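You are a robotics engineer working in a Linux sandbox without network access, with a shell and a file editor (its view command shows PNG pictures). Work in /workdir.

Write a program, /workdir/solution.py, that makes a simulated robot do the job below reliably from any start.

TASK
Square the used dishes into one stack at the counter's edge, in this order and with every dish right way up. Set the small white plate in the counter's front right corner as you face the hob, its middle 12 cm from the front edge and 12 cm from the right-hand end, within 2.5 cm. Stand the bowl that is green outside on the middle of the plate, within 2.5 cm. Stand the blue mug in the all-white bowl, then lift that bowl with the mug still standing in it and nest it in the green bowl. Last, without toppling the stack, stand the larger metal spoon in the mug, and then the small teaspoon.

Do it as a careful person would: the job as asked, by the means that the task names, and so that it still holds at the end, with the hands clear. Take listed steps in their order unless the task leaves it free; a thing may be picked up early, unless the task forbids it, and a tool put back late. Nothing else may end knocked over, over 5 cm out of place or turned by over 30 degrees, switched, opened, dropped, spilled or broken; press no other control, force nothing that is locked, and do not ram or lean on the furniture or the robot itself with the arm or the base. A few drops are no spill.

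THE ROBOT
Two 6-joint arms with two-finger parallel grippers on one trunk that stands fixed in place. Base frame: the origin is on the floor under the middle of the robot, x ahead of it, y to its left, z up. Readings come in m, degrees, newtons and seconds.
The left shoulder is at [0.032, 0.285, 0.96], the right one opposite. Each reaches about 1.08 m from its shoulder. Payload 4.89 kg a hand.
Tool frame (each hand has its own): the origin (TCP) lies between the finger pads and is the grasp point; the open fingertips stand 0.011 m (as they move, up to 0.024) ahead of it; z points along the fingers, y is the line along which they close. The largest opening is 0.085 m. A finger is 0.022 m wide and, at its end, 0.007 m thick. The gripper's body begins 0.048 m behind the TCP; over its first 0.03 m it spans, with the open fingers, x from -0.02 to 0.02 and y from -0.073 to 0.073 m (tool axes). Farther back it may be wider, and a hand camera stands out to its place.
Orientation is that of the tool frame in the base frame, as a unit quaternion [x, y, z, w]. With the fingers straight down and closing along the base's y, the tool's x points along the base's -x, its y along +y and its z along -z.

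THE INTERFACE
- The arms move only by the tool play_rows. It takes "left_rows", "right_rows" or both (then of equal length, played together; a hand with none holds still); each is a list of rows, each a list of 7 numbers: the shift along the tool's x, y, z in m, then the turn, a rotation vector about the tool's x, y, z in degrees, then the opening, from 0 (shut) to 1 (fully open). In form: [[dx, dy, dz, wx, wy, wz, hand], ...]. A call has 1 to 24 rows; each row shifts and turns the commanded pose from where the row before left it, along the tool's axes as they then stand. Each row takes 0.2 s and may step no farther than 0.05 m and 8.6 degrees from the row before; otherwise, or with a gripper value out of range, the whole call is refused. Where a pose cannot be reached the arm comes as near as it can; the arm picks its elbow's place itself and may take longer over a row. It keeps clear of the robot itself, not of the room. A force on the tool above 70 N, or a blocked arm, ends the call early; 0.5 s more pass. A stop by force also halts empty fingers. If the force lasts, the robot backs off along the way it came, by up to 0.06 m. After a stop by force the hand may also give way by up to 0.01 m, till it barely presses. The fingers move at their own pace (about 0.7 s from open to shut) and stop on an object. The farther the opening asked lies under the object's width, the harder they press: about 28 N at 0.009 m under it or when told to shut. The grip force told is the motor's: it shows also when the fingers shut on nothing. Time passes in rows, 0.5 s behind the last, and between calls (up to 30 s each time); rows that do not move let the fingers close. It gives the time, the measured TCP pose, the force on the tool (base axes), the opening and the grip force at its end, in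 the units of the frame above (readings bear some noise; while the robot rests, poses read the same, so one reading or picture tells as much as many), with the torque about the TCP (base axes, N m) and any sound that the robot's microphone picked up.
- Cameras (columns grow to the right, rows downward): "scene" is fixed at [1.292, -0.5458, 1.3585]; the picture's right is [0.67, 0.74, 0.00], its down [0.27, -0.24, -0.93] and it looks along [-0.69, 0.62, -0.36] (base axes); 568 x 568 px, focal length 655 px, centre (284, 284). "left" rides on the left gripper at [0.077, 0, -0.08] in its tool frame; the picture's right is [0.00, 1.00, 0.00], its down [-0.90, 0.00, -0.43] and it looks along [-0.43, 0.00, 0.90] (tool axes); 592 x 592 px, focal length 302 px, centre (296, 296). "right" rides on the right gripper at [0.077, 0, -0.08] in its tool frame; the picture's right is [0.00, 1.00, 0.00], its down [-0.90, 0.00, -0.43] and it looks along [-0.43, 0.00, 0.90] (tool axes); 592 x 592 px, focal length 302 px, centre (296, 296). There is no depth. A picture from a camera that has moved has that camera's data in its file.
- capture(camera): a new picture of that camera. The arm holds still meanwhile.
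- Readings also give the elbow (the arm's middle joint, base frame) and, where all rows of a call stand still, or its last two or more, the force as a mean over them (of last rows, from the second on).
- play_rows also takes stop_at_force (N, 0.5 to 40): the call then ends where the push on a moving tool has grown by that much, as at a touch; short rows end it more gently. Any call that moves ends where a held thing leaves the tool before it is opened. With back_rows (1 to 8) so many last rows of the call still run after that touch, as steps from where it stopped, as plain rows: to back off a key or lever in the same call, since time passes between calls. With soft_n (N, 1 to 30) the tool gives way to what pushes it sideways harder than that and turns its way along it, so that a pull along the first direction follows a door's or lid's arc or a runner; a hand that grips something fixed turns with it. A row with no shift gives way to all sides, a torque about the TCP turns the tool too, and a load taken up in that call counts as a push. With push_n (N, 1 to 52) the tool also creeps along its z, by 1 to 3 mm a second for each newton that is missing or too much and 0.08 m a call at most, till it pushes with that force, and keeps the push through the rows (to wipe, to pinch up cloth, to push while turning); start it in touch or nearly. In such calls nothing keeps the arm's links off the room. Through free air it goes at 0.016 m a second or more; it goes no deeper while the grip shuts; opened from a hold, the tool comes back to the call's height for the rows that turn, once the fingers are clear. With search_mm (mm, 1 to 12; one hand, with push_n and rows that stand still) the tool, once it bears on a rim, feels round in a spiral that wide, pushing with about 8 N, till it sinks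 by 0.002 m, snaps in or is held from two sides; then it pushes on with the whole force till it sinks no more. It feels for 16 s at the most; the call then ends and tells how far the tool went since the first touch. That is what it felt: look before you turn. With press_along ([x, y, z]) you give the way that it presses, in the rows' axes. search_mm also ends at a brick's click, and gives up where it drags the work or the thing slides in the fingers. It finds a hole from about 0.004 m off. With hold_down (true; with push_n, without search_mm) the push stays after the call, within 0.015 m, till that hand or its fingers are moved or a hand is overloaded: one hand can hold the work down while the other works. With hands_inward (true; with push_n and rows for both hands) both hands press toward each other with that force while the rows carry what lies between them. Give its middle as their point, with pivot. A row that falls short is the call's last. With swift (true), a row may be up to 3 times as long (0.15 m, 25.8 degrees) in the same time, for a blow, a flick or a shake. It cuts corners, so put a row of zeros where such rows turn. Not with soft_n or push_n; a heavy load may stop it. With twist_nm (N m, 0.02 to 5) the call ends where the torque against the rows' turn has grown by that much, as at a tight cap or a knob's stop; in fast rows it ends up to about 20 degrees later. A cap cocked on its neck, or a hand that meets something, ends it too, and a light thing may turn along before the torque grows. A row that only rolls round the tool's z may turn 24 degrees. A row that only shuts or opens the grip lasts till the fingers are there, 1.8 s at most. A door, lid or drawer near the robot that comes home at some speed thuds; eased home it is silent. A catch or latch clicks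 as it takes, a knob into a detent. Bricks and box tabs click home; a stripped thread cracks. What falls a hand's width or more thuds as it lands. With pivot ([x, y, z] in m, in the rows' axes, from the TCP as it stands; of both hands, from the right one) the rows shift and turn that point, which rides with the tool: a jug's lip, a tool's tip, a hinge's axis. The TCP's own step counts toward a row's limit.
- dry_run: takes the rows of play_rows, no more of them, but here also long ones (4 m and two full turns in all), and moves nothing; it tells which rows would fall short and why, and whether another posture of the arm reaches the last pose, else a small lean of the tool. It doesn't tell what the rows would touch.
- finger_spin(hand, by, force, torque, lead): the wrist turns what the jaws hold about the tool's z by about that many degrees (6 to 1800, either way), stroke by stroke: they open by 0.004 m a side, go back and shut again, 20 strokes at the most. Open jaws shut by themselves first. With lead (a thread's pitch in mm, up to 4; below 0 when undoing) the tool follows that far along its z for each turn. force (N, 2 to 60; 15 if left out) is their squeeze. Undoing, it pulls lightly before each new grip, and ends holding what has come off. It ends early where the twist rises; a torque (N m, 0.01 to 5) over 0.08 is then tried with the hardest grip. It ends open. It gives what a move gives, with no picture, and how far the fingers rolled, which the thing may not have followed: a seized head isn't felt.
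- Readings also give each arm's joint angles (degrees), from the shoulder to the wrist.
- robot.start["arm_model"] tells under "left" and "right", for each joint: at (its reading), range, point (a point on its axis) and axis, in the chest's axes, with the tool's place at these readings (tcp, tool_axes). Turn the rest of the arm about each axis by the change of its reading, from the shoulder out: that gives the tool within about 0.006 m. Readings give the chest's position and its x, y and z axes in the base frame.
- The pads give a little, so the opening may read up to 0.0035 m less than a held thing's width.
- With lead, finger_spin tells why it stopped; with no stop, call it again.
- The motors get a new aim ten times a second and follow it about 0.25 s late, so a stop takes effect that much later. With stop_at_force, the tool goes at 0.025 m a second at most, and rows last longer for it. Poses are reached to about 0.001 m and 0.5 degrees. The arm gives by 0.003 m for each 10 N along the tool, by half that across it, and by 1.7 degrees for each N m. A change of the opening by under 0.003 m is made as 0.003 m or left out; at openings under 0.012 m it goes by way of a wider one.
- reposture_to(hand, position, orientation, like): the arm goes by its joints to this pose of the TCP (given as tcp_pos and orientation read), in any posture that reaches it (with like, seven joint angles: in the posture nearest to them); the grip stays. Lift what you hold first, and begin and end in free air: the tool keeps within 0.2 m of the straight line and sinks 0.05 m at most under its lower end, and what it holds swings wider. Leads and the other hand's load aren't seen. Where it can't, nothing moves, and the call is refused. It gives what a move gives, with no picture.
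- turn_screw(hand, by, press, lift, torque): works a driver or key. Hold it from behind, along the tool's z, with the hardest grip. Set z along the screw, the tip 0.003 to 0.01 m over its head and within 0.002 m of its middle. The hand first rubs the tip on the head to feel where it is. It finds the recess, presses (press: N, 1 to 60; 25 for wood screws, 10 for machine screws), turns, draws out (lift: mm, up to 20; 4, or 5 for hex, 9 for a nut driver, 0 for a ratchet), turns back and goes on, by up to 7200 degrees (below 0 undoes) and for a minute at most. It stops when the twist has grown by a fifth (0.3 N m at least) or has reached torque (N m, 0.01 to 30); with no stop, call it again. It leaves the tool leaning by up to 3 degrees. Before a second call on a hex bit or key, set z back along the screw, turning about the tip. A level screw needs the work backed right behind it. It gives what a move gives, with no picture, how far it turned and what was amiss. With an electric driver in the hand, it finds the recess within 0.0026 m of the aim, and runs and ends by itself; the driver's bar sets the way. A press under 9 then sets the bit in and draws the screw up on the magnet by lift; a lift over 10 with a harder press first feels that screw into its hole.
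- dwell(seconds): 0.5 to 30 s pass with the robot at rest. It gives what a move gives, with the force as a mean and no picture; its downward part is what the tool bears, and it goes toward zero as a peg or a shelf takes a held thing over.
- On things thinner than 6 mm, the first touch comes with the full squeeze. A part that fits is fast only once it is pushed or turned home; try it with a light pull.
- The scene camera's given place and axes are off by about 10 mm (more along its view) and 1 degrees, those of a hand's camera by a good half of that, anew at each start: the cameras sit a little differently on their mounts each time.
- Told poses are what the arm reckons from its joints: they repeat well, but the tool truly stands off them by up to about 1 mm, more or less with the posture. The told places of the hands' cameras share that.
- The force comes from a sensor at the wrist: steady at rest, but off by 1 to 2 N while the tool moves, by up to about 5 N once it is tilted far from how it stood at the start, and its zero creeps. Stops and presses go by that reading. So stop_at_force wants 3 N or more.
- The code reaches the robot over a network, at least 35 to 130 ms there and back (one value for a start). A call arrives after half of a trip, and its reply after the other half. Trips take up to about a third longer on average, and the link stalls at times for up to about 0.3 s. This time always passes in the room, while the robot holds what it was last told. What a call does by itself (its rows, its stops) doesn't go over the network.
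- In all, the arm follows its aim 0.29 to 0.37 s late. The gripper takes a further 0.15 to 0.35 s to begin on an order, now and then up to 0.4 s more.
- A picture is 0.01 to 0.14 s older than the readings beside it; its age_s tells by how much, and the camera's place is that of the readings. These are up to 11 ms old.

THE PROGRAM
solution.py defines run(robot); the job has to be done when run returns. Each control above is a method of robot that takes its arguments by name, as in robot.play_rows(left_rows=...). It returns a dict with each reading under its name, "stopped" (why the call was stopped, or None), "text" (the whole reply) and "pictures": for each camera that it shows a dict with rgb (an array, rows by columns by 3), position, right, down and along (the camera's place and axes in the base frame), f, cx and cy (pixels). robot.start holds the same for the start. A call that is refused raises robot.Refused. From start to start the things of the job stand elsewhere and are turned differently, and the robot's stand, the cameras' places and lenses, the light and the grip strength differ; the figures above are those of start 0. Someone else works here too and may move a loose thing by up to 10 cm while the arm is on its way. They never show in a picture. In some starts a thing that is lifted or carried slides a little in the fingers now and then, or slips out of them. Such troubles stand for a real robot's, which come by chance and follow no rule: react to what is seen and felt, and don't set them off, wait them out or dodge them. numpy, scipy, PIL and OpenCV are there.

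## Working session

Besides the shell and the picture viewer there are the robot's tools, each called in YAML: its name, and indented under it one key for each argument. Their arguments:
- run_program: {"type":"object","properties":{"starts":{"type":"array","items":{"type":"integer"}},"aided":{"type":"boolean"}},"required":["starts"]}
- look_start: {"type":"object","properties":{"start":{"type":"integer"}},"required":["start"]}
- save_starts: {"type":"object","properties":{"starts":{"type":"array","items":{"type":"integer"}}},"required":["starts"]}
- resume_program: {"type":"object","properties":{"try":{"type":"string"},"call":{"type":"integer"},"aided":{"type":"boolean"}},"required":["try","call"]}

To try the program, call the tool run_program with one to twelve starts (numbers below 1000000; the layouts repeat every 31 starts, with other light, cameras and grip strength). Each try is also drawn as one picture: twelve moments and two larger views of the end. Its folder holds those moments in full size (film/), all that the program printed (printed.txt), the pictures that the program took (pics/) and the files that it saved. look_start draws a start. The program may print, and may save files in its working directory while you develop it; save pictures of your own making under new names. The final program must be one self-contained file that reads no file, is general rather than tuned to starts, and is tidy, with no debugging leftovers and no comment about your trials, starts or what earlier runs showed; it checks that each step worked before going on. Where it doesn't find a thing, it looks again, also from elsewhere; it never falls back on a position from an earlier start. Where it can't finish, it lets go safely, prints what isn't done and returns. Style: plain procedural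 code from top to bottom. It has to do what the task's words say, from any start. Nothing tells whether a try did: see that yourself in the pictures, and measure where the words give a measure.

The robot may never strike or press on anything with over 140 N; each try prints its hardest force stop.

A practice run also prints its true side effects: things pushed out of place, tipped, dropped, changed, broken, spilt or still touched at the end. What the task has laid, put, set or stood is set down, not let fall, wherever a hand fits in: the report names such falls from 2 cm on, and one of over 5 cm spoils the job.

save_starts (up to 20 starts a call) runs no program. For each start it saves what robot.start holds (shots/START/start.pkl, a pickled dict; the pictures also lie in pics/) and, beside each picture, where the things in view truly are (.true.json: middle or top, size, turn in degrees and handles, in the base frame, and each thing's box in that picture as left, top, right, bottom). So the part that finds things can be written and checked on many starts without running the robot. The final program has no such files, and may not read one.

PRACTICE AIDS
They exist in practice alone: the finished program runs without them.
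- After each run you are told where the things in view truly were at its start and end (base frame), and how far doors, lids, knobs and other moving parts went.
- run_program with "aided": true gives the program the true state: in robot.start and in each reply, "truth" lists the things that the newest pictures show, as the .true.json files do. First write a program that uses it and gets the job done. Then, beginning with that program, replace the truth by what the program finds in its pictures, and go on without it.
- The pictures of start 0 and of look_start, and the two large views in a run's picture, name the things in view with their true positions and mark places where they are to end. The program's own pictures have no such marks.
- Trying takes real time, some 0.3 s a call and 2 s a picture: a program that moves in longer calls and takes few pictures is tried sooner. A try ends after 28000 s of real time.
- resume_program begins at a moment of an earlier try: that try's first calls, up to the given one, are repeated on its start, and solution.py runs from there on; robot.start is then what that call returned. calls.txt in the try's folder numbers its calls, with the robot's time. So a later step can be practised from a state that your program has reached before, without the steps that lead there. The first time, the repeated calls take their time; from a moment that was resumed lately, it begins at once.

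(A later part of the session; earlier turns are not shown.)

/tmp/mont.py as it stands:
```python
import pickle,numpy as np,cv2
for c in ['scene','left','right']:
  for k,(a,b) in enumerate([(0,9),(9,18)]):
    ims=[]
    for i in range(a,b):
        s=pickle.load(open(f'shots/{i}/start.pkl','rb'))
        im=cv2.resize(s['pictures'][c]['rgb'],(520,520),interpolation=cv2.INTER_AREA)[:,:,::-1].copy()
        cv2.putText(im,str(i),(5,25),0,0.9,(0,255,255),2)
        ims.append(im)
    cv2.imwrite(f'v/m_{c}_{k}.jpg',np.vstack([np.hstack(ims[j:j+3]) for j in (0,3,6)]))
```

run_program:
  starts: [2]
  aided: true

```text
start 2: the program ran to its end; ended at 81 s after 82 calls; force stops 0; side effects: none; picture: runs/011_start2/film.png
truly, at the start (base frame, m): side plate middle [0.535, -0.07, 0.92], turned -90.0 degrees; counter front strip top [0.535, 0.65, 0.91], turned -90.0 degrees; scrap bowl middle [0.716, 0.149, 0.944], turned -176.0 degrees; mug middle [0.684, -0.395, 0.957], turned 73.0 degrees; cereal bowl middle [0.515, 0.15, 0.944], turned -90.0 degrees; spoon middle [0.496, 0.541, 0.919], turned 82.0 degrees; teaspoon middle [0.595, 0.437, 0.917], turned 111.0 degrees; front right knob middle [0.71, 0.35, 0.93], turned to 0.0 degrees (shut 0.0, open 240.0)
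truly, at the end (base frame, m): side plate middle [0.535, -0.07, 0.92], turned -90.0 degrees; counter front strip top [0.535, 0.65, 0.91], turned -90.0 degrees; scrap bowl middle [0.716, 0.149, 0.944], turned -176.0 degrees; mug middle [0.684, -0.395, 0.957], turned 73.0 degrees; cereal bowl middle [0.515, 0.15, 0.944], turned -90.0 degrees; spoon middle [0.467, 0.582, 0.919], turned 90.0 degrees; teaspoon middle [0.596, 0.437, 0.917], turned 110.0 degrees; front right knob middle [0.71, 0.35, 0.93], turned to 0.0 degrees (shut 0.0, open 240.0); back right knob middle [0.71, 0.46, 0.93], turned to 0.0 degrees (shut 0.0, open 240.0); warming knob middle [0.71, 0.65, 0.93], turned to 0.0 degrees (shut 0.0, open 240.0); oven temperature dial middle [0.393, 0.48, 0.816], turned to 0.0 degrees (shut 0.0, open 260.0); glass lid middle [0.931, 0.485, 1.073], turned -90.0 degrees; stock pot middle [0.931, 0.483, 0.982], turned -90.0 degrees; top utensil unit drawer middle [0.655, 0.153, 0.789], slid to 0.0 (shut 0.0, open 0.475); steel bowl middle [0.929, 0.117, 0.949], turned -90.0 degrees; onion slice middle [0.894, 0.071, 0.938], turned -128.0 degrees
truly, parts that move: front right knob turns from 0 (shut) to 240 (open) degrees: 0 at the start, 0 to 0 on the way, 0 at the end; back right knob turns from 0 (shut) to 240 (open) degrees: 0 at the start, 0 to 0 on the way, 0 at the end; warming knob turns from 0 (shut) to 240 (open) degrees: 0 at the start, 0 to 0 on the way, 0 at the end; oven temperature dial turns from 0 (shut) to 260 (open) degrees: 0 at the start, 0 to 0 on the way, 0 at the end; oven mode dial turns from 0 (shut) to 270 (open) degrees: 0 at the start, 0 to 0 on the way, 0 at the end; back left knob turns from 0 (shut) to 240 (open) degrees: 0 at the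 start, 0 to 0 on the way, 0 at the end; top utensil unit drawer slides from 0 (shut) to 475 (open) mm: 0 at the start, 0 to 0 on the way, 0 at the end; oven door turns from 0 (shut) to 88 (open) degrees: -0 at the start, -0 to -0 on the way, -0 at the end
```

```bash
cd /workdir; for d in $(ls -d runs/* | tail -1); do echo $d; grep 'REL\|TRUE\|no path' $d/log.txt | cut -c1-170; done; grep -n . runs/010_start3/calls.txt | sed -n '56,64p'
```

```text
runs/011_start2
   REL grip 0.060 spoon [-70.  34.  15.] z 0.9336 tilt 17 w 0.0 gf 26.8 
   REL lift spoon [-69.  35.  45.] z 0.9637 tilt 17 w 0.0 gf 27.8 
   REL grip 0.100 spoon [ 5. -0. 15.] z 0.9339 tilt 13 w 0.0073 gf 37.2 
   REL lift spoon [ 6.  1. 15.] z 0.9631 tilt 13 w 0.0073 gf 36.8 
   REL lift spoon [ 5. -0. 15.] z 0.994 tilt 13 w 0.0073 gf 37.3 
   REL lift spoon [ 5. -0. 15.] z 1.0235 tilt 13 w 0.0073 gf 37.4 
   REL lift spoon [ 5. -0. 15.] z 1.0539 tilt 13 w 0.0073 gf 36.7 
   REL lift spoon [ 5. -0. 14.] z 1.0835 tilt 13 w 0.0073 gf 36.6 
   REL lift spoon [ 5. -0. 15.] z 1.1139 tilt 13 w 0.0073 gf 36.4 
   REL lift spoon [ 5. -0. 14.] z 1.1433 tilt 14 w 0.0073 gf 37.2 
   REL grip 0.070 teaspoon [ 0. -1. 17.] z 0.934 tilt 1 w 0.0065 gf 36.4 
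   REL lift teaspoon [-0. -1. 17.] z 0.9634 tilt 1 w 0.0065 gf 36.6 
   REL lift teaspoon [-0. -2. 17.] z 0.9933 tilt 1 w 0.0065 gf 36.5 
   REL lift teaspoon [-1. -0. 17.] z 1.0239 tilt 1 w 0.0065 gf 36.4 
   REL lift teaspoon [-1. -1. 16.] z 1.0533 tilt 1 w 0.0065 gf 36.6 
   REL lift teaspoon [-0. -1. 17.] z 1.0836 tilt 1 w 0.0065 gf 36.2 
   REL lift teaspoon [-0. -1. 17.] z 1.1138 tilt 1 w 0.0065 gf 37.0 
   REL lift teaspoon [-0. -1. 16.] z 1.1435 tilt 1 w 0.0065 gf 36.6 
   REL grip 0.035 teaspoon [-35.  -1.  17.] z 0.9339 tilt 1 w 0.0088 gf 37.7 
   REL lift teaspoon [-36.  -0.  17.] z 0.9633 tilt 1 w 0.0088 gf 38.0 
   REL lift teaspoon [-35.  -1.  17.] z 0.9939 tilt 1 w 0.0088 gf 37.7 
   REL lift teaspoon [-35.  -1.  17.] z 1.0238 tilt 1 w 0.0088 gf 37.9 
   REL lift teaspoon [-36.  -1.  17.] z 1.0534 tilt 1 w 0.0088 gf 37.4 
   REL lift teaspoon [-35.  -0.  17.] z 1.0838 tilt 1 w 0.0088 gf 37.2 
   REL lift teaspoon [-35.  -0.  17.] z 1.1139 tilt 0 w 0.0088 gf 37.6 
   REL lift teaspoon [-35.  -0.  17.] z 1.1432 tilt 0 w 0.0088 gf 37.6 
56:56 82.5 s play_rows
57:57 83.8 s play_rows
58:58 85.2 s play_rows
59:59 85.2 s capture
60:60 87.0 s play_rows
61:61 87.1 s capture
62:62 88.4 s play_rows
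63:63 88.5 s capture
64:64 90.8 s play_rows
```

```bash
cd /workdir; ls; ls dev; cat dev/base.py; cat dev/e7.py
```

```text
dev
pics
runs
shots
solution.py
start0
v
base.py
cal0.py
e1.py
e2.py
e3.py
e4.py
e5.py
e6.py
e7.py
e8.py
kin.py
mont.py
import numpy as np, pickle
from scipy.spatial.transform import Rotation as Rot
UP=np.array([0.,0,1])
MIRROR=np.diag([1.,-1,1])
LIM=np.array([[-170,170],[-95,112],[2,164],[-66,273],[-170,170],[-175,175]],float)
def turn(axis,deg):
    return Rot.from_rotvec(np.radians(deg)*np.asarray(axis,float)/np.linalg.norm(axis)).as_matrix()
def heading(deg):
    return np.array([np.cos(np.radians(deg)),np.sin(np.radians(deg)),0.])
def tool(yaw,pitch=0,roll=0):
    return turn(UP,yaw)@turn([0,1,0],-pitch)@np.diag([-1.,1,-1])@turn(UP,roll)
def ik(h,p,R):
    p=np.array(p,float)
    if h=='left': p=MIRROR@p; R=MIRROR@R@MIRROR
    w=p-0.242*R[:,2]-[0.06,-0.42,0.96]
    r=np.hypot(w[0],w[1])
    if r<0.15: return None
    q1=np.arctan2(w[1],w[0])-np.arcsin(0.134/r)
    Z=turn(UP,-np.degrees(q1)); w=Z@w; A=Z@R
    q6=np.arccos(np.clip(A[1,2],-1,1)); phi=np.arctan2(-A[0,2],-A[2,2])
    x,z=w[0]-0.1*np.cos(phi),w[2]+0.1*np.sin(phi)
    c=(x*x+z*z-0.425**2-0.392**2)/(2*0.425*0.392)
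    if abs(c)>1: return None
    q4=np.arccos(c); q2=np.arctan2(x,z)-np.arctan2(0.392*np.sin(q4),0.425+0.392*np.cos(q4))
    B=turn([1,0,0],np.degrees(q6))@turn([0,1,0],-np.degrees(phi))@A
    q7=np.arctan2(B[2,0],-B[0,0])
    return np.degrees([q1,q2,q4,q2+q4-phi,q6,q7])
def pose(s,h):
    return np.array(s[h+'_tcp_pos']),Rot.from_quat(s[h+'_orientation']).as_matrix()
def path(p0,R0,p1,R1,step=0.04,deg=8,extra=0):
    q=Rot.from_matrix(R1@R0.T).as_quat()
    psi=(np.degrees(2*np.arctan2(q[2],q[3]))+180)%360-180
    sw=Rot.from_matrix(turn(UP,-psi)@R1@R0.T).as_rotvec()
    psi+=extra
    n=int(max(1,np.ceil(np.linalg.norm(p1-p0)/step),np.ceil(np.hypot(psi,np.degrees(np.linalg.norm(sw)))/deg)))
    return [(p0+(p1-p0)*t,turn(UP,psi*t)@Rot.from_rotvec(sw*t).as_matrix()@R0) for t in np.arange(n+1)/n]
def rows_of(P,g):
    return [[*map(float,a[1].T@(b[0]-a[0])),*map(float,Rot.from_matrix(a[1].T@b[1]).as_rotvec(degrees=True)),float(g)] for a,b in zip(P,P[1:])]
S={}
def status(h):
    s=S['s']; return f"t={s['time']} p={s[h+'_tcp_pos']} F={s[h+'_wrist_force']} T={s[h+'_torque']} w={s[h+'_grip_width']} gf={s[h+'_gripper_force']} q={s[h+'_joint angles']} stop={s['stopped']}"
def move(robot,h,p=None,R=None,g=None,step=0.04,deg=8,tag='',**kw):
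    p0,R0=pose(S['s'],h); p=p0 if p is None else np.array(p,float); R=R0 if R is None else R
    if g is not None: S[h]=g
    best=None
    for extra in (0,360,-360):
        P=path(p0,R0,p,R,step,deg,extra); Q=[ik(h,*x) for x in P]
        if any(q is None for q in Q): continue
        if np.abs(np.diff(np.array(Q),axis=0)).max()<120: best=P;break
    if best is None: print('no path'); best=path(p0,R0,p,R,step,deg)
    rows=rows_of(best,S.get(h,1))
    for i in range(0,len(rows),24):
        S['s']=robot.play_rows(**{h+'_rows':rows[i:i+24]},**kw)
        if S['s']['stopped']: break
    p1,R1=pose(S['s'],h)
    print(tag,h,'err',np.round((p1-p)*1000,1),round(np.degrees(Rot.from_matrix(R1.T@R).magnitude()),1),status(h))
    return S['s']
def grip(robot,h,g,n=3):
    S[h]=g; S['s']=robot.play_rows(**{h+'_rows':[[0,0,0,0,0,0,g]]*n}); print('grip',status(h))
def truth(robot,cam='scene'):
    r=robot.capture(camera=cam)
    S.setdefault('T',{}).update({t['name']:t for t in r['truth']}); return S['T']
def begin(robot):
    S['s']=robot.start; S['T']={t['name']:t for t in robot.start['truth']}
    for h in ('left','right'): S[h]=1 if robot.start[h+'_gripper_force']<5 and robot.start[h+'_grip_width']>0.08 else (0 if robot.start[h+'_gripper_force']>5 else robot.start[h+'_grip_width']/0.085)
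import builtins
def print(*a):
    with open('log.txt','a') as f: builtins.print(*a,file=f)
def status(h):
    s=S['s']; return f"t={s['time']} p={s[h+'_tcp_pos']} F={s[h+'_wrist_force']} T={s[h+'_torque']} w={s[h+'_grip_width']} gf={s[h+'_gripper_force']} {(s['stopped'] or '')[:70]}"
def show(robot,cam,*names):
    T=truth(robot,cam)
    for n in names: print('    TRUE',n,T[n]['centre'],'yaw',T[n]['yaw'],'tilt',T[n]['tilt'],T[n].get('handles',''))
def frame(z,y):
    z=np.array(z,float); y=y-z*(y@z); y/=np.linalg.norm(y); return np.column_stack([np.cross(y,z),y,z])
def rim_grasp(c,radius,az,tilt,depth,side=1,lean=0):
    u=heading(az); z=-UP*np.cos(np.radians(tilt))-u*np.sin(np.radians(tilt))
    R=frame(z,side*u)@turn([0,1,0],lean)
    return np.array(c)+radius*u+R[:,2]*(depth-0.0235),R
def mug_centre(t):
    return np.array(t['centre'])-0.019*heading(t['yaw'])
def both(robot,d,g=None,step=0.02,tag='',**kw):
    n=int(max(1,np.ceil(np.linalg.norm(d)/step)))
    rows={}
    for h in ('left','right'):
        if g is not None: S[h]=g
        R=pose(S['s'],h)[1]
        rows[h]=[[*map(float,R.T@np.array(d)/n),0,0,0,S[h]]]*n
    for i in range(0,n,24):
        S['s']=robot.play_rows(left_rows=rows['left'][i:i+24],right_rows=rows['right'][i:i+24],**kw)
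        if S['s']['stopped']: break
    print(tag,'L',status('left')); print(tag,'R',status('right'))
def rel(robot,h,name,tag):
    T=truth(robot,h); t=T[name]; p,R=pose(S['s'],h)
    c=np.array(t['centre'])-p; s=S['s']
    print('   REL',tag,name,np.round(c*1000),'z',t['centre'][2],'tilt',t['tilt'],'yaw',t['yaw'],'w',s[h+'_grip_width'],'gf',s[h+'_gripper_force'],'Fz',s[h+'_wrist_force'][2],(s['stopped'] or '')[:60], ('mug tilt %d'%T['mug']['tilt']) if name=='cereal bowl' else '')
def transfer(robot,h,name,grasp,target,lift,opening,low):
    for k in range(3):
        t=S['T'][name]; p,R,back,c=grasp(t)
        move(robot,h,p+back+0.11*UP,R,opening); t=truth(robot,h)[name]
        p,R,back,c=grasp(t)
        move(robot,h,p+back,R,opening); t2=truth(robot,h)[name]
        if np.linalg.norm(np.subtract(t2['centre'],t['centre']))>0.004: print('REL MOVED',name,t['centre'],t2['centre']); move(robot,h,p+back+0.11*UP); continue
        move(robot,h,p,R,step=0.01,stop_at_force=8)
        grip(robot,h,0); rel(robot,h,name,'grip')
        d=(target()-c)*[1,1,0]
        for tag,q in (('lift',p+lift*UP),('half',p+lift*UP+d/2),('over',p+lift*UP+d)):
            if S['s'][h+'_grip_width']<0.001: break
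            move(robot,h,q,step=0.02); rel(robot,h,name,tag)
        if S['s'][h+'_grip_width']<0.001:
            grip(robot,h,opening); move(robot,h,pose(S['s'],h)[0]+0.1*UP); truth(robot,'scene'); truth(robot,h); continue
        move(robot,h,p+d+low*UP,step=0.004,stop_at_force=7); rel(robot,h,name,'down')
        grip(robot,h,opening); q=pose(S['s'],h)[0]
        move(robot,h,q+back,step=0.02); move(robot,h,q+back+0.12*UP); rel(robot,h,name,'free'); return
def run(robot):
    begin(robot); top=0.91; T=S['T']
    goal=np.array(T['counter front strip']['top'])+[-0.135+0.12,-1.1+0.12,0]
    move(robot,'right',[0.4,-0.5,1.25],tool(30),1)
    def plate(t):
        az=-20; g=0.016; tilt=30; depth=0.013; c=np.array(t['centre'])
        R=tool(az,90-tilt,90); z=R[:,2]; n=np.cross(z,np.cross(UP,z)); n/=np.linalg.norm(n)
        low=np.array([c[0],c[1],top+0.0028])-0.099*heading(az)+heading(az)*(depth*np.cos(np.radians(tilt))-0.007*np.sin(np.radians(tilt)))
        return low-z*0.0235+n*(g/2+0.007),R,-0.035*heading(az)+0.003*UP,c
    def bowl(az,depth):
        def f(t):
            c=np.array(t['centre']); c[2]=top+0.068
            p,R=rim_grasp(c,0.0725,az,20,depth,side=-1); return p,R,-0.04*R[:,2],c
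        return f
    def mug(t):
        c=mug_centre(t); c[2]=top+0.095
        az=min([a for a in range(-260,-60,20) if np.cos(np.radians(a-t['yaw']))<0.4],key=lambda a:abs(a+140))
        p,R=rim_grasp(c,0.0365,az,0,0.025,side=-1); return p,R,0.045*UP,c+0.0065*heading(t['yaw'])
    transfer(robot,'left','side plate',plate,lambda:goal,0.03,0.016/0.085,0)
    move(robot,'left',[0.42,0.5,1.2],tool(0),1)
    transfer(robot,'right','scrap bowl',bowl(-130,0.016),lambda:np.array(T['side plate']['centre']),0.085,0.3,0)
    transfer(robot,'right','mug',mug,lambda:np.array(T['cereal bowl']['centre']),0.095,0.3,0)
    az=min([a for a in range(-170,-40,10) if -0.6<np.cos(np.radians(a-T['mug']['yaw']))<0.6],key=lambda a:abs(a+110))
    transfer(robot,'right','cereal bowl',bowl(az,0.016),lambda:np.array(T['scrap bowl']['centre']),0.095,0.24,0.02)
    show(robot,'right','side plate','scrap bowl','cereal bowl','mug')
```

```bash
cd /workdir; cat dev/cal0.py; cat dev/e5.py; cat dev/e8.py; cat /tmp/lay.py; python3 /tmp/lay.py 0 20
```

```text
import pickle,numpy as np,cv2,json,glob,itertools,sys,time
from scipy.spatial.transform import Rotation as Rot
from scipy.optimize import least_squares
np.set_printoptions(precision=4,suppress=True)
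log=pickle.load(open('runs/002_start0/log.pkl','rb'))
hand=sys.argv[1]
s=pickle.load(open('shots/0/start.pkl','rb'))
pics=[s['pictures'][hand]]+[r['pictures'][hand] for h,r in log if h==hand]
def axes(p): return np.column_stack([p['right'],p['down'],p['along']])
sift=cv2.SIFT_create(contrastThreshold=0.015)
F=[]
for p in pics:
    g=cv2.cvtColor(p['rgb'],cv2.COLOR_RGB2GRAY).astype(np.float32)
    g=np.clip(255*np.sqrt(g/255),0,255).astype(np.uint8)
    m=np.full(g.shape,255,np.uint8); m[350:,:200]=0; m[350:,400:]=0; m[530:]=0
    k,d=sift.detectAndCompute(g,m); F.append((np.array([x.pt for x in k]),d)); print(len(k),end=' ')
def rays(p,uv,x):
    d=(uv+x[8]-[p['cx'],p['cy']])/(p['f']*(1+x[6]))
    d=d*(1+x[7]*(d**2).sum(1,keepdims=True))
    A=axes(p); R=A@Rot.from_rotvec(x[3:6]).as_matrix()
    return p['position']+A@x[:3], np.c_[d,np.ones(len(d))]@R.T
def hit(p,uv,x,z=0.91):
    o,d=rays(p,uv,x); return o+d*((z-o[2])/d[:,2:3])
M=[]
x0=np.zeros(10)
for i,j in itertools.combinations(range(len(pics)),2):
    m=cv2.BFMatcher().knnMatch(F[i][1],F[j][1],k=2)
    m=[(a.queryIdx,a.trainIdx) for a,b in m if a.distance<0.8*b.distance]
    if not m: continue
    m=np.array(m); a=F[i][0][m[:,0]]; b=F[j][0][m[:,1]]
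    A=hit(pics[i],a,x0);B=hit(pics[j],b,x0)
    ok=(np.linalg.norm(A-B,axis=1)<0.025)&(A[:,0]>0.46)&(np.linalg.norm(A-pics[i]['position'],axis=1)<0.7)
    if ok.sum()<12: continue
    H,inl=cv2.findHomography(a[ok],b[ok],cv2.RANSAC,2.0); inl=inl.ravel()>0
    if inl.sum()>=12: M.append((i,j,a[ok][inl],b[ok][inl])); print((i,j,int(inl.sum())),end=' ')
print()
def res(x):
    return np.concatenate([((hit(pics[i],a,x,.91+x[9])-hit(pics[j],b,x,.91+x[9]))[:,:2]).ravel()*1000 for i,j,a,b in M])
for free in [[0,1,2,3,4,5],[0,1,2,3,4,5,9],[0,1,2,3,4,5,6,9],[0,1,2,3,4,5,6,7,9]]:
    def f(y):
        x=x0.copy(); x[free]=y; return res(x)
    r=least_squares(f,np.zeros(len(free)),loss='soft_l1',f_scale=0.5,x_scale=0.01)
    print(free,r.x,np.median(np.abs(r.fun)),r.cost)
def run(robot):
    begin(robot)
    T=truth(robot,'scene'); top=0.91
    move(robot,'left',[0.5,0.45,1.12],tool(-80,20),1)
    T=truth(robot,'left')
    h='right'
    c=np.array(T['cereal bowl']['centre']); c[2]=top+0.068
    p,R=rim_grasp(c,0.0725,-95,20,0.015,side=-1)
    move(robot,h,p-0.03*R[:,2],R,0.3)
    move(robot,h,p,R,step=0.02,stop_at_force=6,tag='in')
    grip(robot,h,0)
    move(robot,h,p+0.09*UP,step=0.015,tag='lift')
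    d=(np.array([0.523,-0.278,0])-c)*[1,1,0]
    move(robot,h,p+0.09*UP+d,step=0.02,tag='carry'); show(robot,'scene','mug','cereal bowl')
    move(robot,h,p+0.05*UP+d,step=0.02)
    move(robot,h,p+d,step=0.003,stop_at_force=6,tag='down'); show(robot,'scene','mug','cereal bowl','scrap bowl')
    grip(robot,h,0.2); show(robot,'scene','mug','cereal bowl','scrap bowl')
    p,R=pose(S['s'],h); move(robot,h,p-0.07*R[:,2],step=0.02,tag='out')
    show(robot,'scene','mug','cereal bowl','scrap bowl','side plate')
    move(robot,h,[0.52,-0.3,1.2],tool(0),1); robot.capture(camera='right')
    move(robot,h,[0.4,-0.48,1.22],tool(50,20),1)
    h='left'
    t=T['spoon']; c=np.array(t['centre'])
    move(robot,h,c+[0,-0.12,0.1],tool(90,30),1); robot.capture(camera='left')
    move(robot,h,c+[0,-0.06,0.075],tool(90,55),1); robot.capture(camera='left')
    move(robot,h,c+[0,-0.06,0.15],tool(90,0),1)
    m=mug_centre(T['mug']); m[2]=T['mug']['foot_top_z'][1]
    for name,L,side in (('spoon',0.189,1),('teaspoon',0.14,-1)):
        t=T[name]; c=np.array(t['centre']); u=heading(t['yaw'])
        p=c-u*(L/2-0.022); p[2]=top+0.0237+0.0015; R=tool(t['yaw'])
        move(robot,h,p+0.1*UP,R,0.35,tag='above')
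        move(robot,h,p+0.02*UP,R,0.35); robot.capture(camera='left')
        move(robot,h,p,R,step=0.01,stop_at_force=5,tag='in')
        grip(robot,h,0); show(robot,h,name)
        move(robot,h,p+0.08*UP,step=0.02,tag='lift'); show(robot,h,name)
        reach=L-0.022
        az=-60
        lean=turn(np.cross(UP,heading(az+side*50)),16)
        R=lean@tool(az,90,180)
        tip=m-0.088*UP
        p=tip+R[:,0]*reach-R[:,2]*0.017
        move(robot,h,[0.5,0.15,1.2],R,tag='turn'); print(S['s']['left_joint angles'])
        move(robot,h,p+0.11*UP,R,tag='over'); print(S['s']['left_joint angles']); show(robot,'right',name); show(robot,'scene',name)
        move(robot,h,p+0.02*UP,R,step=0.02,tag='into')
        move(robot,h,p-0.005*UP,R,step=0.004,stop_at_force=3,tag='down'); show(robot,'scene',name,'mug')
        grip(robot,h,0.25)
        p,R=pose(S['s'],h); move(robot,h,p-0.06*R[:,2],step=0.02,tag='out'); show(robot,'right',name,'mug')
        move(robot,h,[0.5,0.15,1.2],tag='back')
    show(robot,'scene','mug','spoon','teaspoon')
    move(robot,'right',[0.52,-0.3,1.25],tool(0),1); robot.capture(camera='right')
def rel(robot,h,name,tag):
    t=truth(robot,h)[name]; p,R=pose(S['s'],h)
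    c=R.T@(np.array(t['centre'])-p); 
    print('   REL',tag,name,np.round(c*1000),'z',p[2],'tilt',t['tilt'],'w',S['s'][h+'_grip_width'],'gf',S['s'][h+'_gripper_force'],(S['s']['stopped'] or '')[:60])
def run(robot):
    begin(robot); top=0.91; h='left'
    move(robot,h,[0.55,0.45,1.2],tool(0),0.35); T=truth(robot,h)
    for name,L,d,g in (('spoon',0.189,0.06,0),('spoon',0.189,0.10,0),('teaspoon',0.14,0.07,0),('teaspoon',0.14,0.035,0)):
        t=T[name]; c=np.array(t['centre']); u=heading(t['yaw'])
        p=c-u*(L/2-d); p[2]=top+0.0237; R=tool(t['yaw'])
        move(robot,h,p+0.1*UP,R,0.3,tag='above')
        move(robot,h,p+0.008*UP,R)
        move(robot,h,p-0.003*UP,R,step=0.002,stop_at_force=3,tag='in')
        grip(robot,h,g); rel(robot,h,name,'grip %.3f'%d)
        for k in range(1,8):
            move(robot,h,p+0.03*k*UP,step=0.015,tag='lift'); rel(robot,h,name,'lift')
            if S['s'][h+'_grip_width']<0.002: break
        move(robot,h,p+0.002*UP,R,tag='down',step=0.03); grip(robot,h,0.3)
        move(robot,h,p+0.1*UP,R); truth(robot,h)
import json,pickle,glob,numpy as np,sys
from scipy.spatial.transform import Rotation as R
np.set_printoptions(precision=3,suppress=True,linewidth=200)
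others=set()
for i in range(int(sys.argv[1]),int(sys.argv[2])):
    s=pickle.load(open(f'shots/{i}/start.pkl','rb'))
    T={}
    for c in ['scene','left','right']:
        for t in json.load(open(f'shots/{i}/pics/000_{c}.true.json'))['things']:
            T[t['name']]=t
    p=s['pictures']['right']; Rm=R.from_quat(s['right_orientation']).as_matrix()
    print('---',i,'chest',s['chest position'][2],np.round(s['chest axes'][0],2), 'sc',s['pictures']['scene']['position'],'f',s['pictures']['left']['f'],p['f'],p['rgb'].shape[:2],'cam',Rm.T@(p['position']-s['right_tcp_pos']),Rm.T@p['along'])
    o=''
    for n in ['counter front strip','side plate','scrap bowl','cereal bowl','mug','spoon','teaspoon']:
        if n in T:
            t=T[n]; c=t.get('centre',t.get('top')); o+=f" {n[:6]} {c[0]:.2f},{c[1]:.2f}/{t.get('yaw',0):.0f}"
            if n[0:3]=='cou': o+=f' z{c[2]}'
            if i and 'size' in t: others.add((n,tuple(t['size'])))
    print(o)
    for n in T:
        if n not in ['counter front strip','side plate','scrap bowl','cereal bowl','mug','spoon','teaspoon']: others.add((n,))
print(others)
--- 0 chest 0.9601 [ 1. -0.  0.] sc [ 1.292 -0.546  1.359] f 301.9 301.9 (592, 592) cam [ 0.077  0.    -0.08 ] [-0.431 -0.     0.902]
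 counte 0.58,0.70/-90 z0.91 side p 0.53,-0.02/-172 scrap  0.75,0.15/101 cereal 0.56,0.20/-90 mug 0.89,-0.25/-3 spoon 0.62,0.64/148 teaspo 0.55,0.40/72
--- 1 chest 0.9599 [ 1. -0.  0.] sc [ 1.079 -0.706  1.278] f 301.9 301.9 (592, 592) cam [ 0.077  0.    -0.081] [-0.431  0.     0.903]
 counte 0.54,0.75/-90 z0.91 side p 0.53,-0.08/-7 scrap  0.68,0.27/-166 cereal 0.50,0.16/89 mug 0.76,-0.28/-51 spoon 0.50,0.55/178 teaspo 0.54,0.44/42
--- 2 chest 0.9598 [ 1. -0.  0.] sc [ 0.038 -0.799  1.302] f 301.9 301.9 (592, 592) cam [ 0.077 -0.    -0.08 ] [-0.43  -0.     0.903]
 counte 0.54,0.65/-90 z0.91 side p 0.54,-0.07/-90 scrap  0.72,0.15/-176 cereal 0.52,0.15/-90 mug 0.68,-0.40/73 spoon 0.50,0.54/82 teaspo 0.59,0.44/111
--- 3 chest 0.9599 [ 1. -0.  0.] sc [ 1.066 -0.62   1.26 ] f 301.9 301.9 (592, 592) cam [ 0.077  0.    -0.08 ] [-0.428  0.     0.904]
 counte 0.54,0.75/-90 z0.91 side p 0.52,-0.02/78 scrap  0.70,0.19/-90 cereal 0.46,0.21/80 mug 0.78,-0.19/-14 spoon 0.48,0.51/176 teaspo 0.57,0.39/-36
--- 4 chest 0.9599 [1. 0. 0.] sc [ 0.634 -0.858  1.312] f 301.9 301.9 (592, 592) cam [ 0.077 -0.    -0.08 ] [-0.432  0.002  0.902]
 counte 0.54,0.70/-90 z0.91 side p 0.50,-0.07/-6 scrap  0.70,0.14/-90 cereal 0.53,0.18/-175 mug 0.88,-0.26/-9 spoon 0.51,0.48/178 teaspo 0.47,0.31/13
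--- 5 chest 0.9597 [ 1. -0.  0.] sc [ 0.15  -0.774  1.426] f 301.9 301.9 (592, 592) cam [ 0.076 -0.    -0.08 ] [-0.431  0.001  0.902]
 counte 0.54,0.65/-90 z0.91 side p 0.54,-0.07/-90 scrap  0.70,0.09/-90 cereal 0.52,0.15/-90 mug 0.71,-0.32/46 spoon 0.59,0.54/141 teaspo 0.66,0.32/-84
--- 6 chest 0.9598 [1. 0. 0.] sc [0.844 1.056 1.497] f 301.9 301.9 (592, 592) cam [ 0.077  0.    -0.081] [-0.431 -0.     0.902]
 counte 0.58,0.65/-90 z0.91 side p 0.54,-0.11/-171 scrap  0.75,0.15/-103 cereal 0.53,0.33/-76 mug 0.96,-0.37/-44 spoon 0.64,0.52/-152 teaspo 0.69,0.36/-75
--- 7 chest 0.96 [ 1. -0.  0.] sc [ 0.183 -1.111  1.475] f 301.9 301.9 (592, 592) cam [ 0.077 -0.    -0.08 ] [-0.431  0.     0.902]
 counte 0.54,0.70/-90 z0.91 side p 0.57,-0.12/97 scrap  0.68,0.26/-174 cereal 0.49,0.14/164 mug 0.75,-0.26/103 spoon 0.53,0.53/-112 teaspo 0.45,0.30/-37
--- 8 chest 0.96 [ 1. -0.  0.] sc [ 1.157 -0.981  1.652] f 301.9 301.9 (592, 592) cam [ 0.077  0.    -0.08 ] [-0.432 -0.001  0.902]
 counte 0.54,0.70/-90 z0.91 side p 0.55,-0.15/173 scrap  0.70,0.14/-90 cereal 0.58,0.33/84 mug 0.82,-0.28/-149 spoon 0.51,0.56/12 teaspo 0.47,0.45/178
--- 9 chest 0.96 [ 1. -0.  0.] sc [ 1.147 -0.69   1.318] f 301.9 301.9 (592, 592) cam [ 0.077  0.    -0.08 ] [-0.432 -0.001  0.902]
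 counte 0.48,0.75/-90 z0.91 side p 0.44,-0.02/92 scrap  0.65,0.19/-90 cereal 0.47,0.19/14 mug 0.88,-0.26/-76 spoon 0.43,0.65/44 teaspo 0.40,0.43/-20
--- 10 chest 0.9598 [ 1. -0.  0.] sc [ 0.95  -0.791  1.492] f 301.9 301.9 (592, 592) cam [ 0.08   0.    -0.079] [-0.43  -0.     0.903]
 counte 0.54,0.70/-90 z0.91 side p 0.56,-0.10/3 scrap  0.70,0.14/-90 cereal 0.52,0.20/-90 mug 0.85,-0.33/-35 spoon 0.58,0.65/-27 teaspo 0.52,0.44/131
--- 11 chest 0.9599 [1. 0. 0.] sc [ 0.247 -0.803  1.414] f 301.9 301.9 (592, 592) cam [ 0.077 -0.    -0.081] [-0.43   0.     0.903]
 counte 0.54,0.65/-90 z0.91 side p 0.51,-0.17/86 scrap  0.70,0.09/-90 cereal 0.49,0.11/19 mug 0.70,-0.32/-101 spoon 0.57,0.55/-138 teaspo 0.51,0.31/80
--- 12 chest 0.96 [ 1. -0.  0.] sc [ 1.053 -0.701  1.301] f 301.9 301.9 (592, 592) cam [ 0.077  0.    -0.081] [-0.43   0.001  0.903]
 counte 0.54,0.75/-90 z0.91 side p 0.51,-0.06/-6 scrap  0.70,0.25/-108 cereal 0.49,0.18/-90 mug 0.80,-0.25/-46 spoon 0.51,0.57/-131 teaspo 0.54,0.39/-90
--- 13 chest 0.96 [ 1. -0.  0.] sc [ 1.199 -0.728  1.318] f 301.9 301.9 (592, 592) cam [ 0.077 -0.    -0.081] [-0.43   0.001  0.903]
 counte 0.54,0.70/-90 z0.91 side p 0.56,-0.14/-175 scrap  0.70,0.14/-90 cereal 0.49,0.15/-36 mug 0.84,-0.36/-159 spoon 0.55,0.53/49 teaspo 0.47,0.37/158
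--- 14 chest 0.96 [ 1. -0.  0.] sc [ 0.613 -0.84   1.305] f 301.9 301.9 (592, 592) cam [ 0.077 -0.    -0.08 ] [-0.429  0.001  0.903]
 counte 0.58,0.75/-90 z0.91 side p 0.53,-0.00/95 scrap  0.77,0.26/92 cereal 0.52,0.21/-78 mug 0.76,-0.29/-86 spoon 0.56,0.65/138 teaspo 0.50,0.49/166
--- 15 chest 0.9599 [1. 0. 0.] sc [ 1.129 -0.507  1.391] f 301.9 301.9 (592, 592) cam [ 0.077  0.    -0.081] [-0.43   0.001  0.903]
 counte 0.54,0.70/-90 z0.91 side p 0.52,-0.05/2 scrap  0.69,0.21/-3 cereal 0.52,0.20/-90 mug 0.70,-0.23/178 spoon 0.54,0.60/-116 teaspo 0.51,0.34/9
--- 16 chest 0.9601 [ 1. -0.  0.] sc [0.883 0.965 1.476] f 301.9 301.9 (592, 592) cam [ 0.077  0.    -0.08 ] [-0.43   0.001  0.903]
 side p 0.50,-0.10/79 scrap  0.69,0.18/-94 cereal 0.52,0.20/-90 mug 0.72,-0.23/164 spoon 0.63,0.50/-67 teaspo 0.52,0.31/5
--- 17 chest 0.96 [ 1. -0.  0.] sc [ 0.675 -0.891  1.31 ] f 301.9 301.9 (592, 592) cam [ 0.077  0.    -0.081] [-0.429 -0.     0.903]
 counte 0.54,0.70/-90 z0.91 side p 0.53,-0.06/97 scrap  0.69,0.17/90 cereal 0.52,0.20/-90 mug 0.91,-0.29/-17 spoon 0.46,0.48/-84 teaspo 0.65,0.46/88
--- 18 chest 0.9601 [ 1. -0.  0.] sc [0.845 1.029 1.487] f 301.9 301.9 (592, 592) cam [ 0.077  0.    -0.081] [-0.43  -0.     0.903]
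 counte 0.54,0.70/-90 z0.91 side p 0.54,-0.02/-90 scrap  0.70,0.14/-90 cereal 0.52,0.20/-90 mug 0.84,-0.33/-39 spoon 0.57,0.50/36 teaspo 0.41,0.46/92
--- 19 chest 0.9601 [ 1. -0.  0.] sc [ 0.54  -0.803  1.506] f 301.9 301.9 (592, 592) cam [ 0.077  0.001 -0.08 ] [-0.43  -0.002  0.903]
 counte 0.54,0.70/-90 z0.91 side p 0.54,-0.02/-90 scrap  0.70,0.14/-90 cereal 0.52,0.20/-90 mug 0.73,-0.33/176 spoon 0.45,0.58/-83 teaspo 0.66,0.52/78
{('scrap bowl', (0.15, 0.148, 0.068)), ('counter front strip', (2.1, 0.256)), ('spoon', (0.189, 0.039, 0.018)), ('spoon rest',), ('front right knob',), ('mug', (0.116, 0.078, 0.095)), ('side plate', (0.2, 0.197, 0.02)), ('teaspoon', (0.14, 0.029, 0.014)), ('cereal bowl', (0.15, 0.148, 0.068)), ('back right knob',)}
```

View /workdir/start0/pics/000_scene.png

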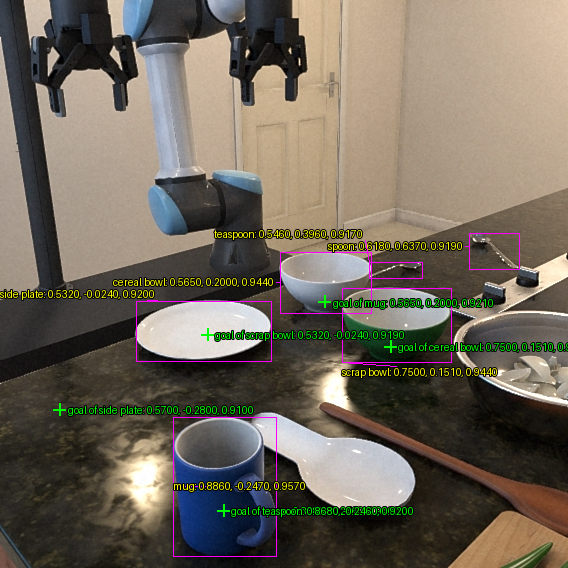

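```bash
cd /workdir; cat dev/mont.py; ls runs; ls runs/002_start0 runs/002_start0/pics; cat dev/e1.py | head -60; ls v
```

```text
import sys,cv2,numpy as np,glob
out=sys.argv[1]; cols=int(sys.argv[2]); size=int(sys.argv[3]); fs=sys.argv[4:]
ims=[]
for f in fs:
    im=cv2.resize(cv2.imread(f),(size,size),interpolation=cv2.INTER_AREA); cv2.putText(im,f.split('/')[-1][:-4],(4,16),0,0.5,(0,255,255),1); ims.append(im)
while len(ims)%cols: ims.append(np.zeros_like(ims[0]))
cv2.imwrite(out,np.vstack([np.hstack(ims[i:i+cols]) for i in range(0,len(ims),cols)]))
002_start0
003_start4
004_start4
005_start4
006_start4
007_start4
008_start4
009_start0
009_start1
009_start2
009_start4
010_start1
010_start2
010_start3
011_start2
runs/002_start0:
calls.txt
film
film.png
log.pkl
pics
printed.txt
solution.py

runs/002_start0/pics:
000_left.json
000_left.png
000_right.json
000_right.png
000_scene.json
000_scene.png
002_right.json
002_right.png
004_right.json
004_right.png
007_right.json
007_right.png
009_right.json
009_right.png
011_right.json
011_right.png
014_right.json
014_right.png
016_right.json
016_right.png
018_right.json
018_right.png
021_right.json
021_right.png
024_left.json
024_left.png
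026_left.json
026_left.png
029_left.json
029_left.png
def run(robot):
    begin(robot)
    T=S['T']; top=0.91
    h='left'; az=-20
    g=0.016
    move(robot,'right',[0.5,-0.3,0.96],tool(0),0)
    move(robot,'right',[0.5,-0.3,0.92],tool(0),0,step=0.002,stop_at_force=3,tag='touch shut')
    move(robot,'right',[0.5,-0.3,0.96],tool(0),0.3)
    move(robot,'right',[0.5,-0.3,0.92],tool(0),0.3,step=0.002,stop_at_force=3,tag='touch .3')
    for tilt in (45,35,30,26):
        move(robot,'right',[0.56,-0.3,0.97],tool(0,90-tilt,-90),g/0.085)
        move(robot,'right',[0.56,-0.3,0.95],None,g/0.085)
        move(robot,'right',[0.56,-0.3,0.92],None,step=0.002,stop_at_force=3,tag='touch tilt %d'%tilt)
        z=pose(S['s'],'right')[0][2]-top; print(tilt,z, 'model',0.0235*np.sin(np.radians(tilt))+0.015*np.cos(np.radians(tilt)))
        move(robot,'right',[0.56,-0.3,0.97])
    move(robot,'right',[0.45,-0.3,1.1],tool(80,30),1)
    move(robot,'right',[0.43,-0.22,0.995],tool(85,65),1)
    for k,(tilt,depth) in enumerate([(18,0.018),(30,0.012),(12,0.024)]):
        c=np.array(truth(robot,'right')['side plate']['centre'])
        R=tool(az,90-tilt,90); z=R[:,2]; n=np.cross(z,np.cross(UP,z)); n/=np.linalg.norm(n)
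        low=np.array([c[0],c[1],top+0.0025])-0.099*heading(az)+heading(az)*(depth*np.cos(np.radians(tilt))-0.007*np.sin(np.radians(tilt)))
        p=low-z*0.0235+n*(g/2+0.007)
        if k==0: move(robot,h,p-0.05*heading(az)+0.12*UP,R,g/0.085)
        move(robot,h,p-0.04*heading(az)+0.01*UP,R,g/0.085)
        move(robot,h,p-0.025*heading(az),R,stop_at_force=6)
        move(robot,h,p,R,stop_at_force=6,tag='in')
        print(c,truth(robot,'right')['side plate'])
        grip(robot,h,0)
        print(truth(robot,'right')['side plate'])
        move(robot,h,p+0.04*UP,R,step=0.01,tag='lift')
        S['s']=robot.dwell(seconds=2); print(status(h))
        print(truth(robot,'right')['side plate'])
        move(robot,h,p-0.001*UP,R,step=0.01,stop_at_force=4,tag='down')
        grip(robot,h,g/0.085)
        move(robot,h,pose(S['s'],h)[0]-0.04*heading(az),R,step=0.01)
        print(truth(robot,'right')['side plate'])
a.jpg
a.png
m_left_0.jpg
m_left_1.jpg
m_right_0.jpg
m_right_1.jpg
m_scene_0.jpg
m_scene_1.jpg
```

```bash
cd /workdir; python3 dev/mont.py v/a.jpg 4 400 runs/002_start0/pics/0{00,02,04,07,09,11,14,16,18,21}_right.png runs/002_start0/pics/0{00,24,26,29}_left.png
```

```text
(no output)
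```

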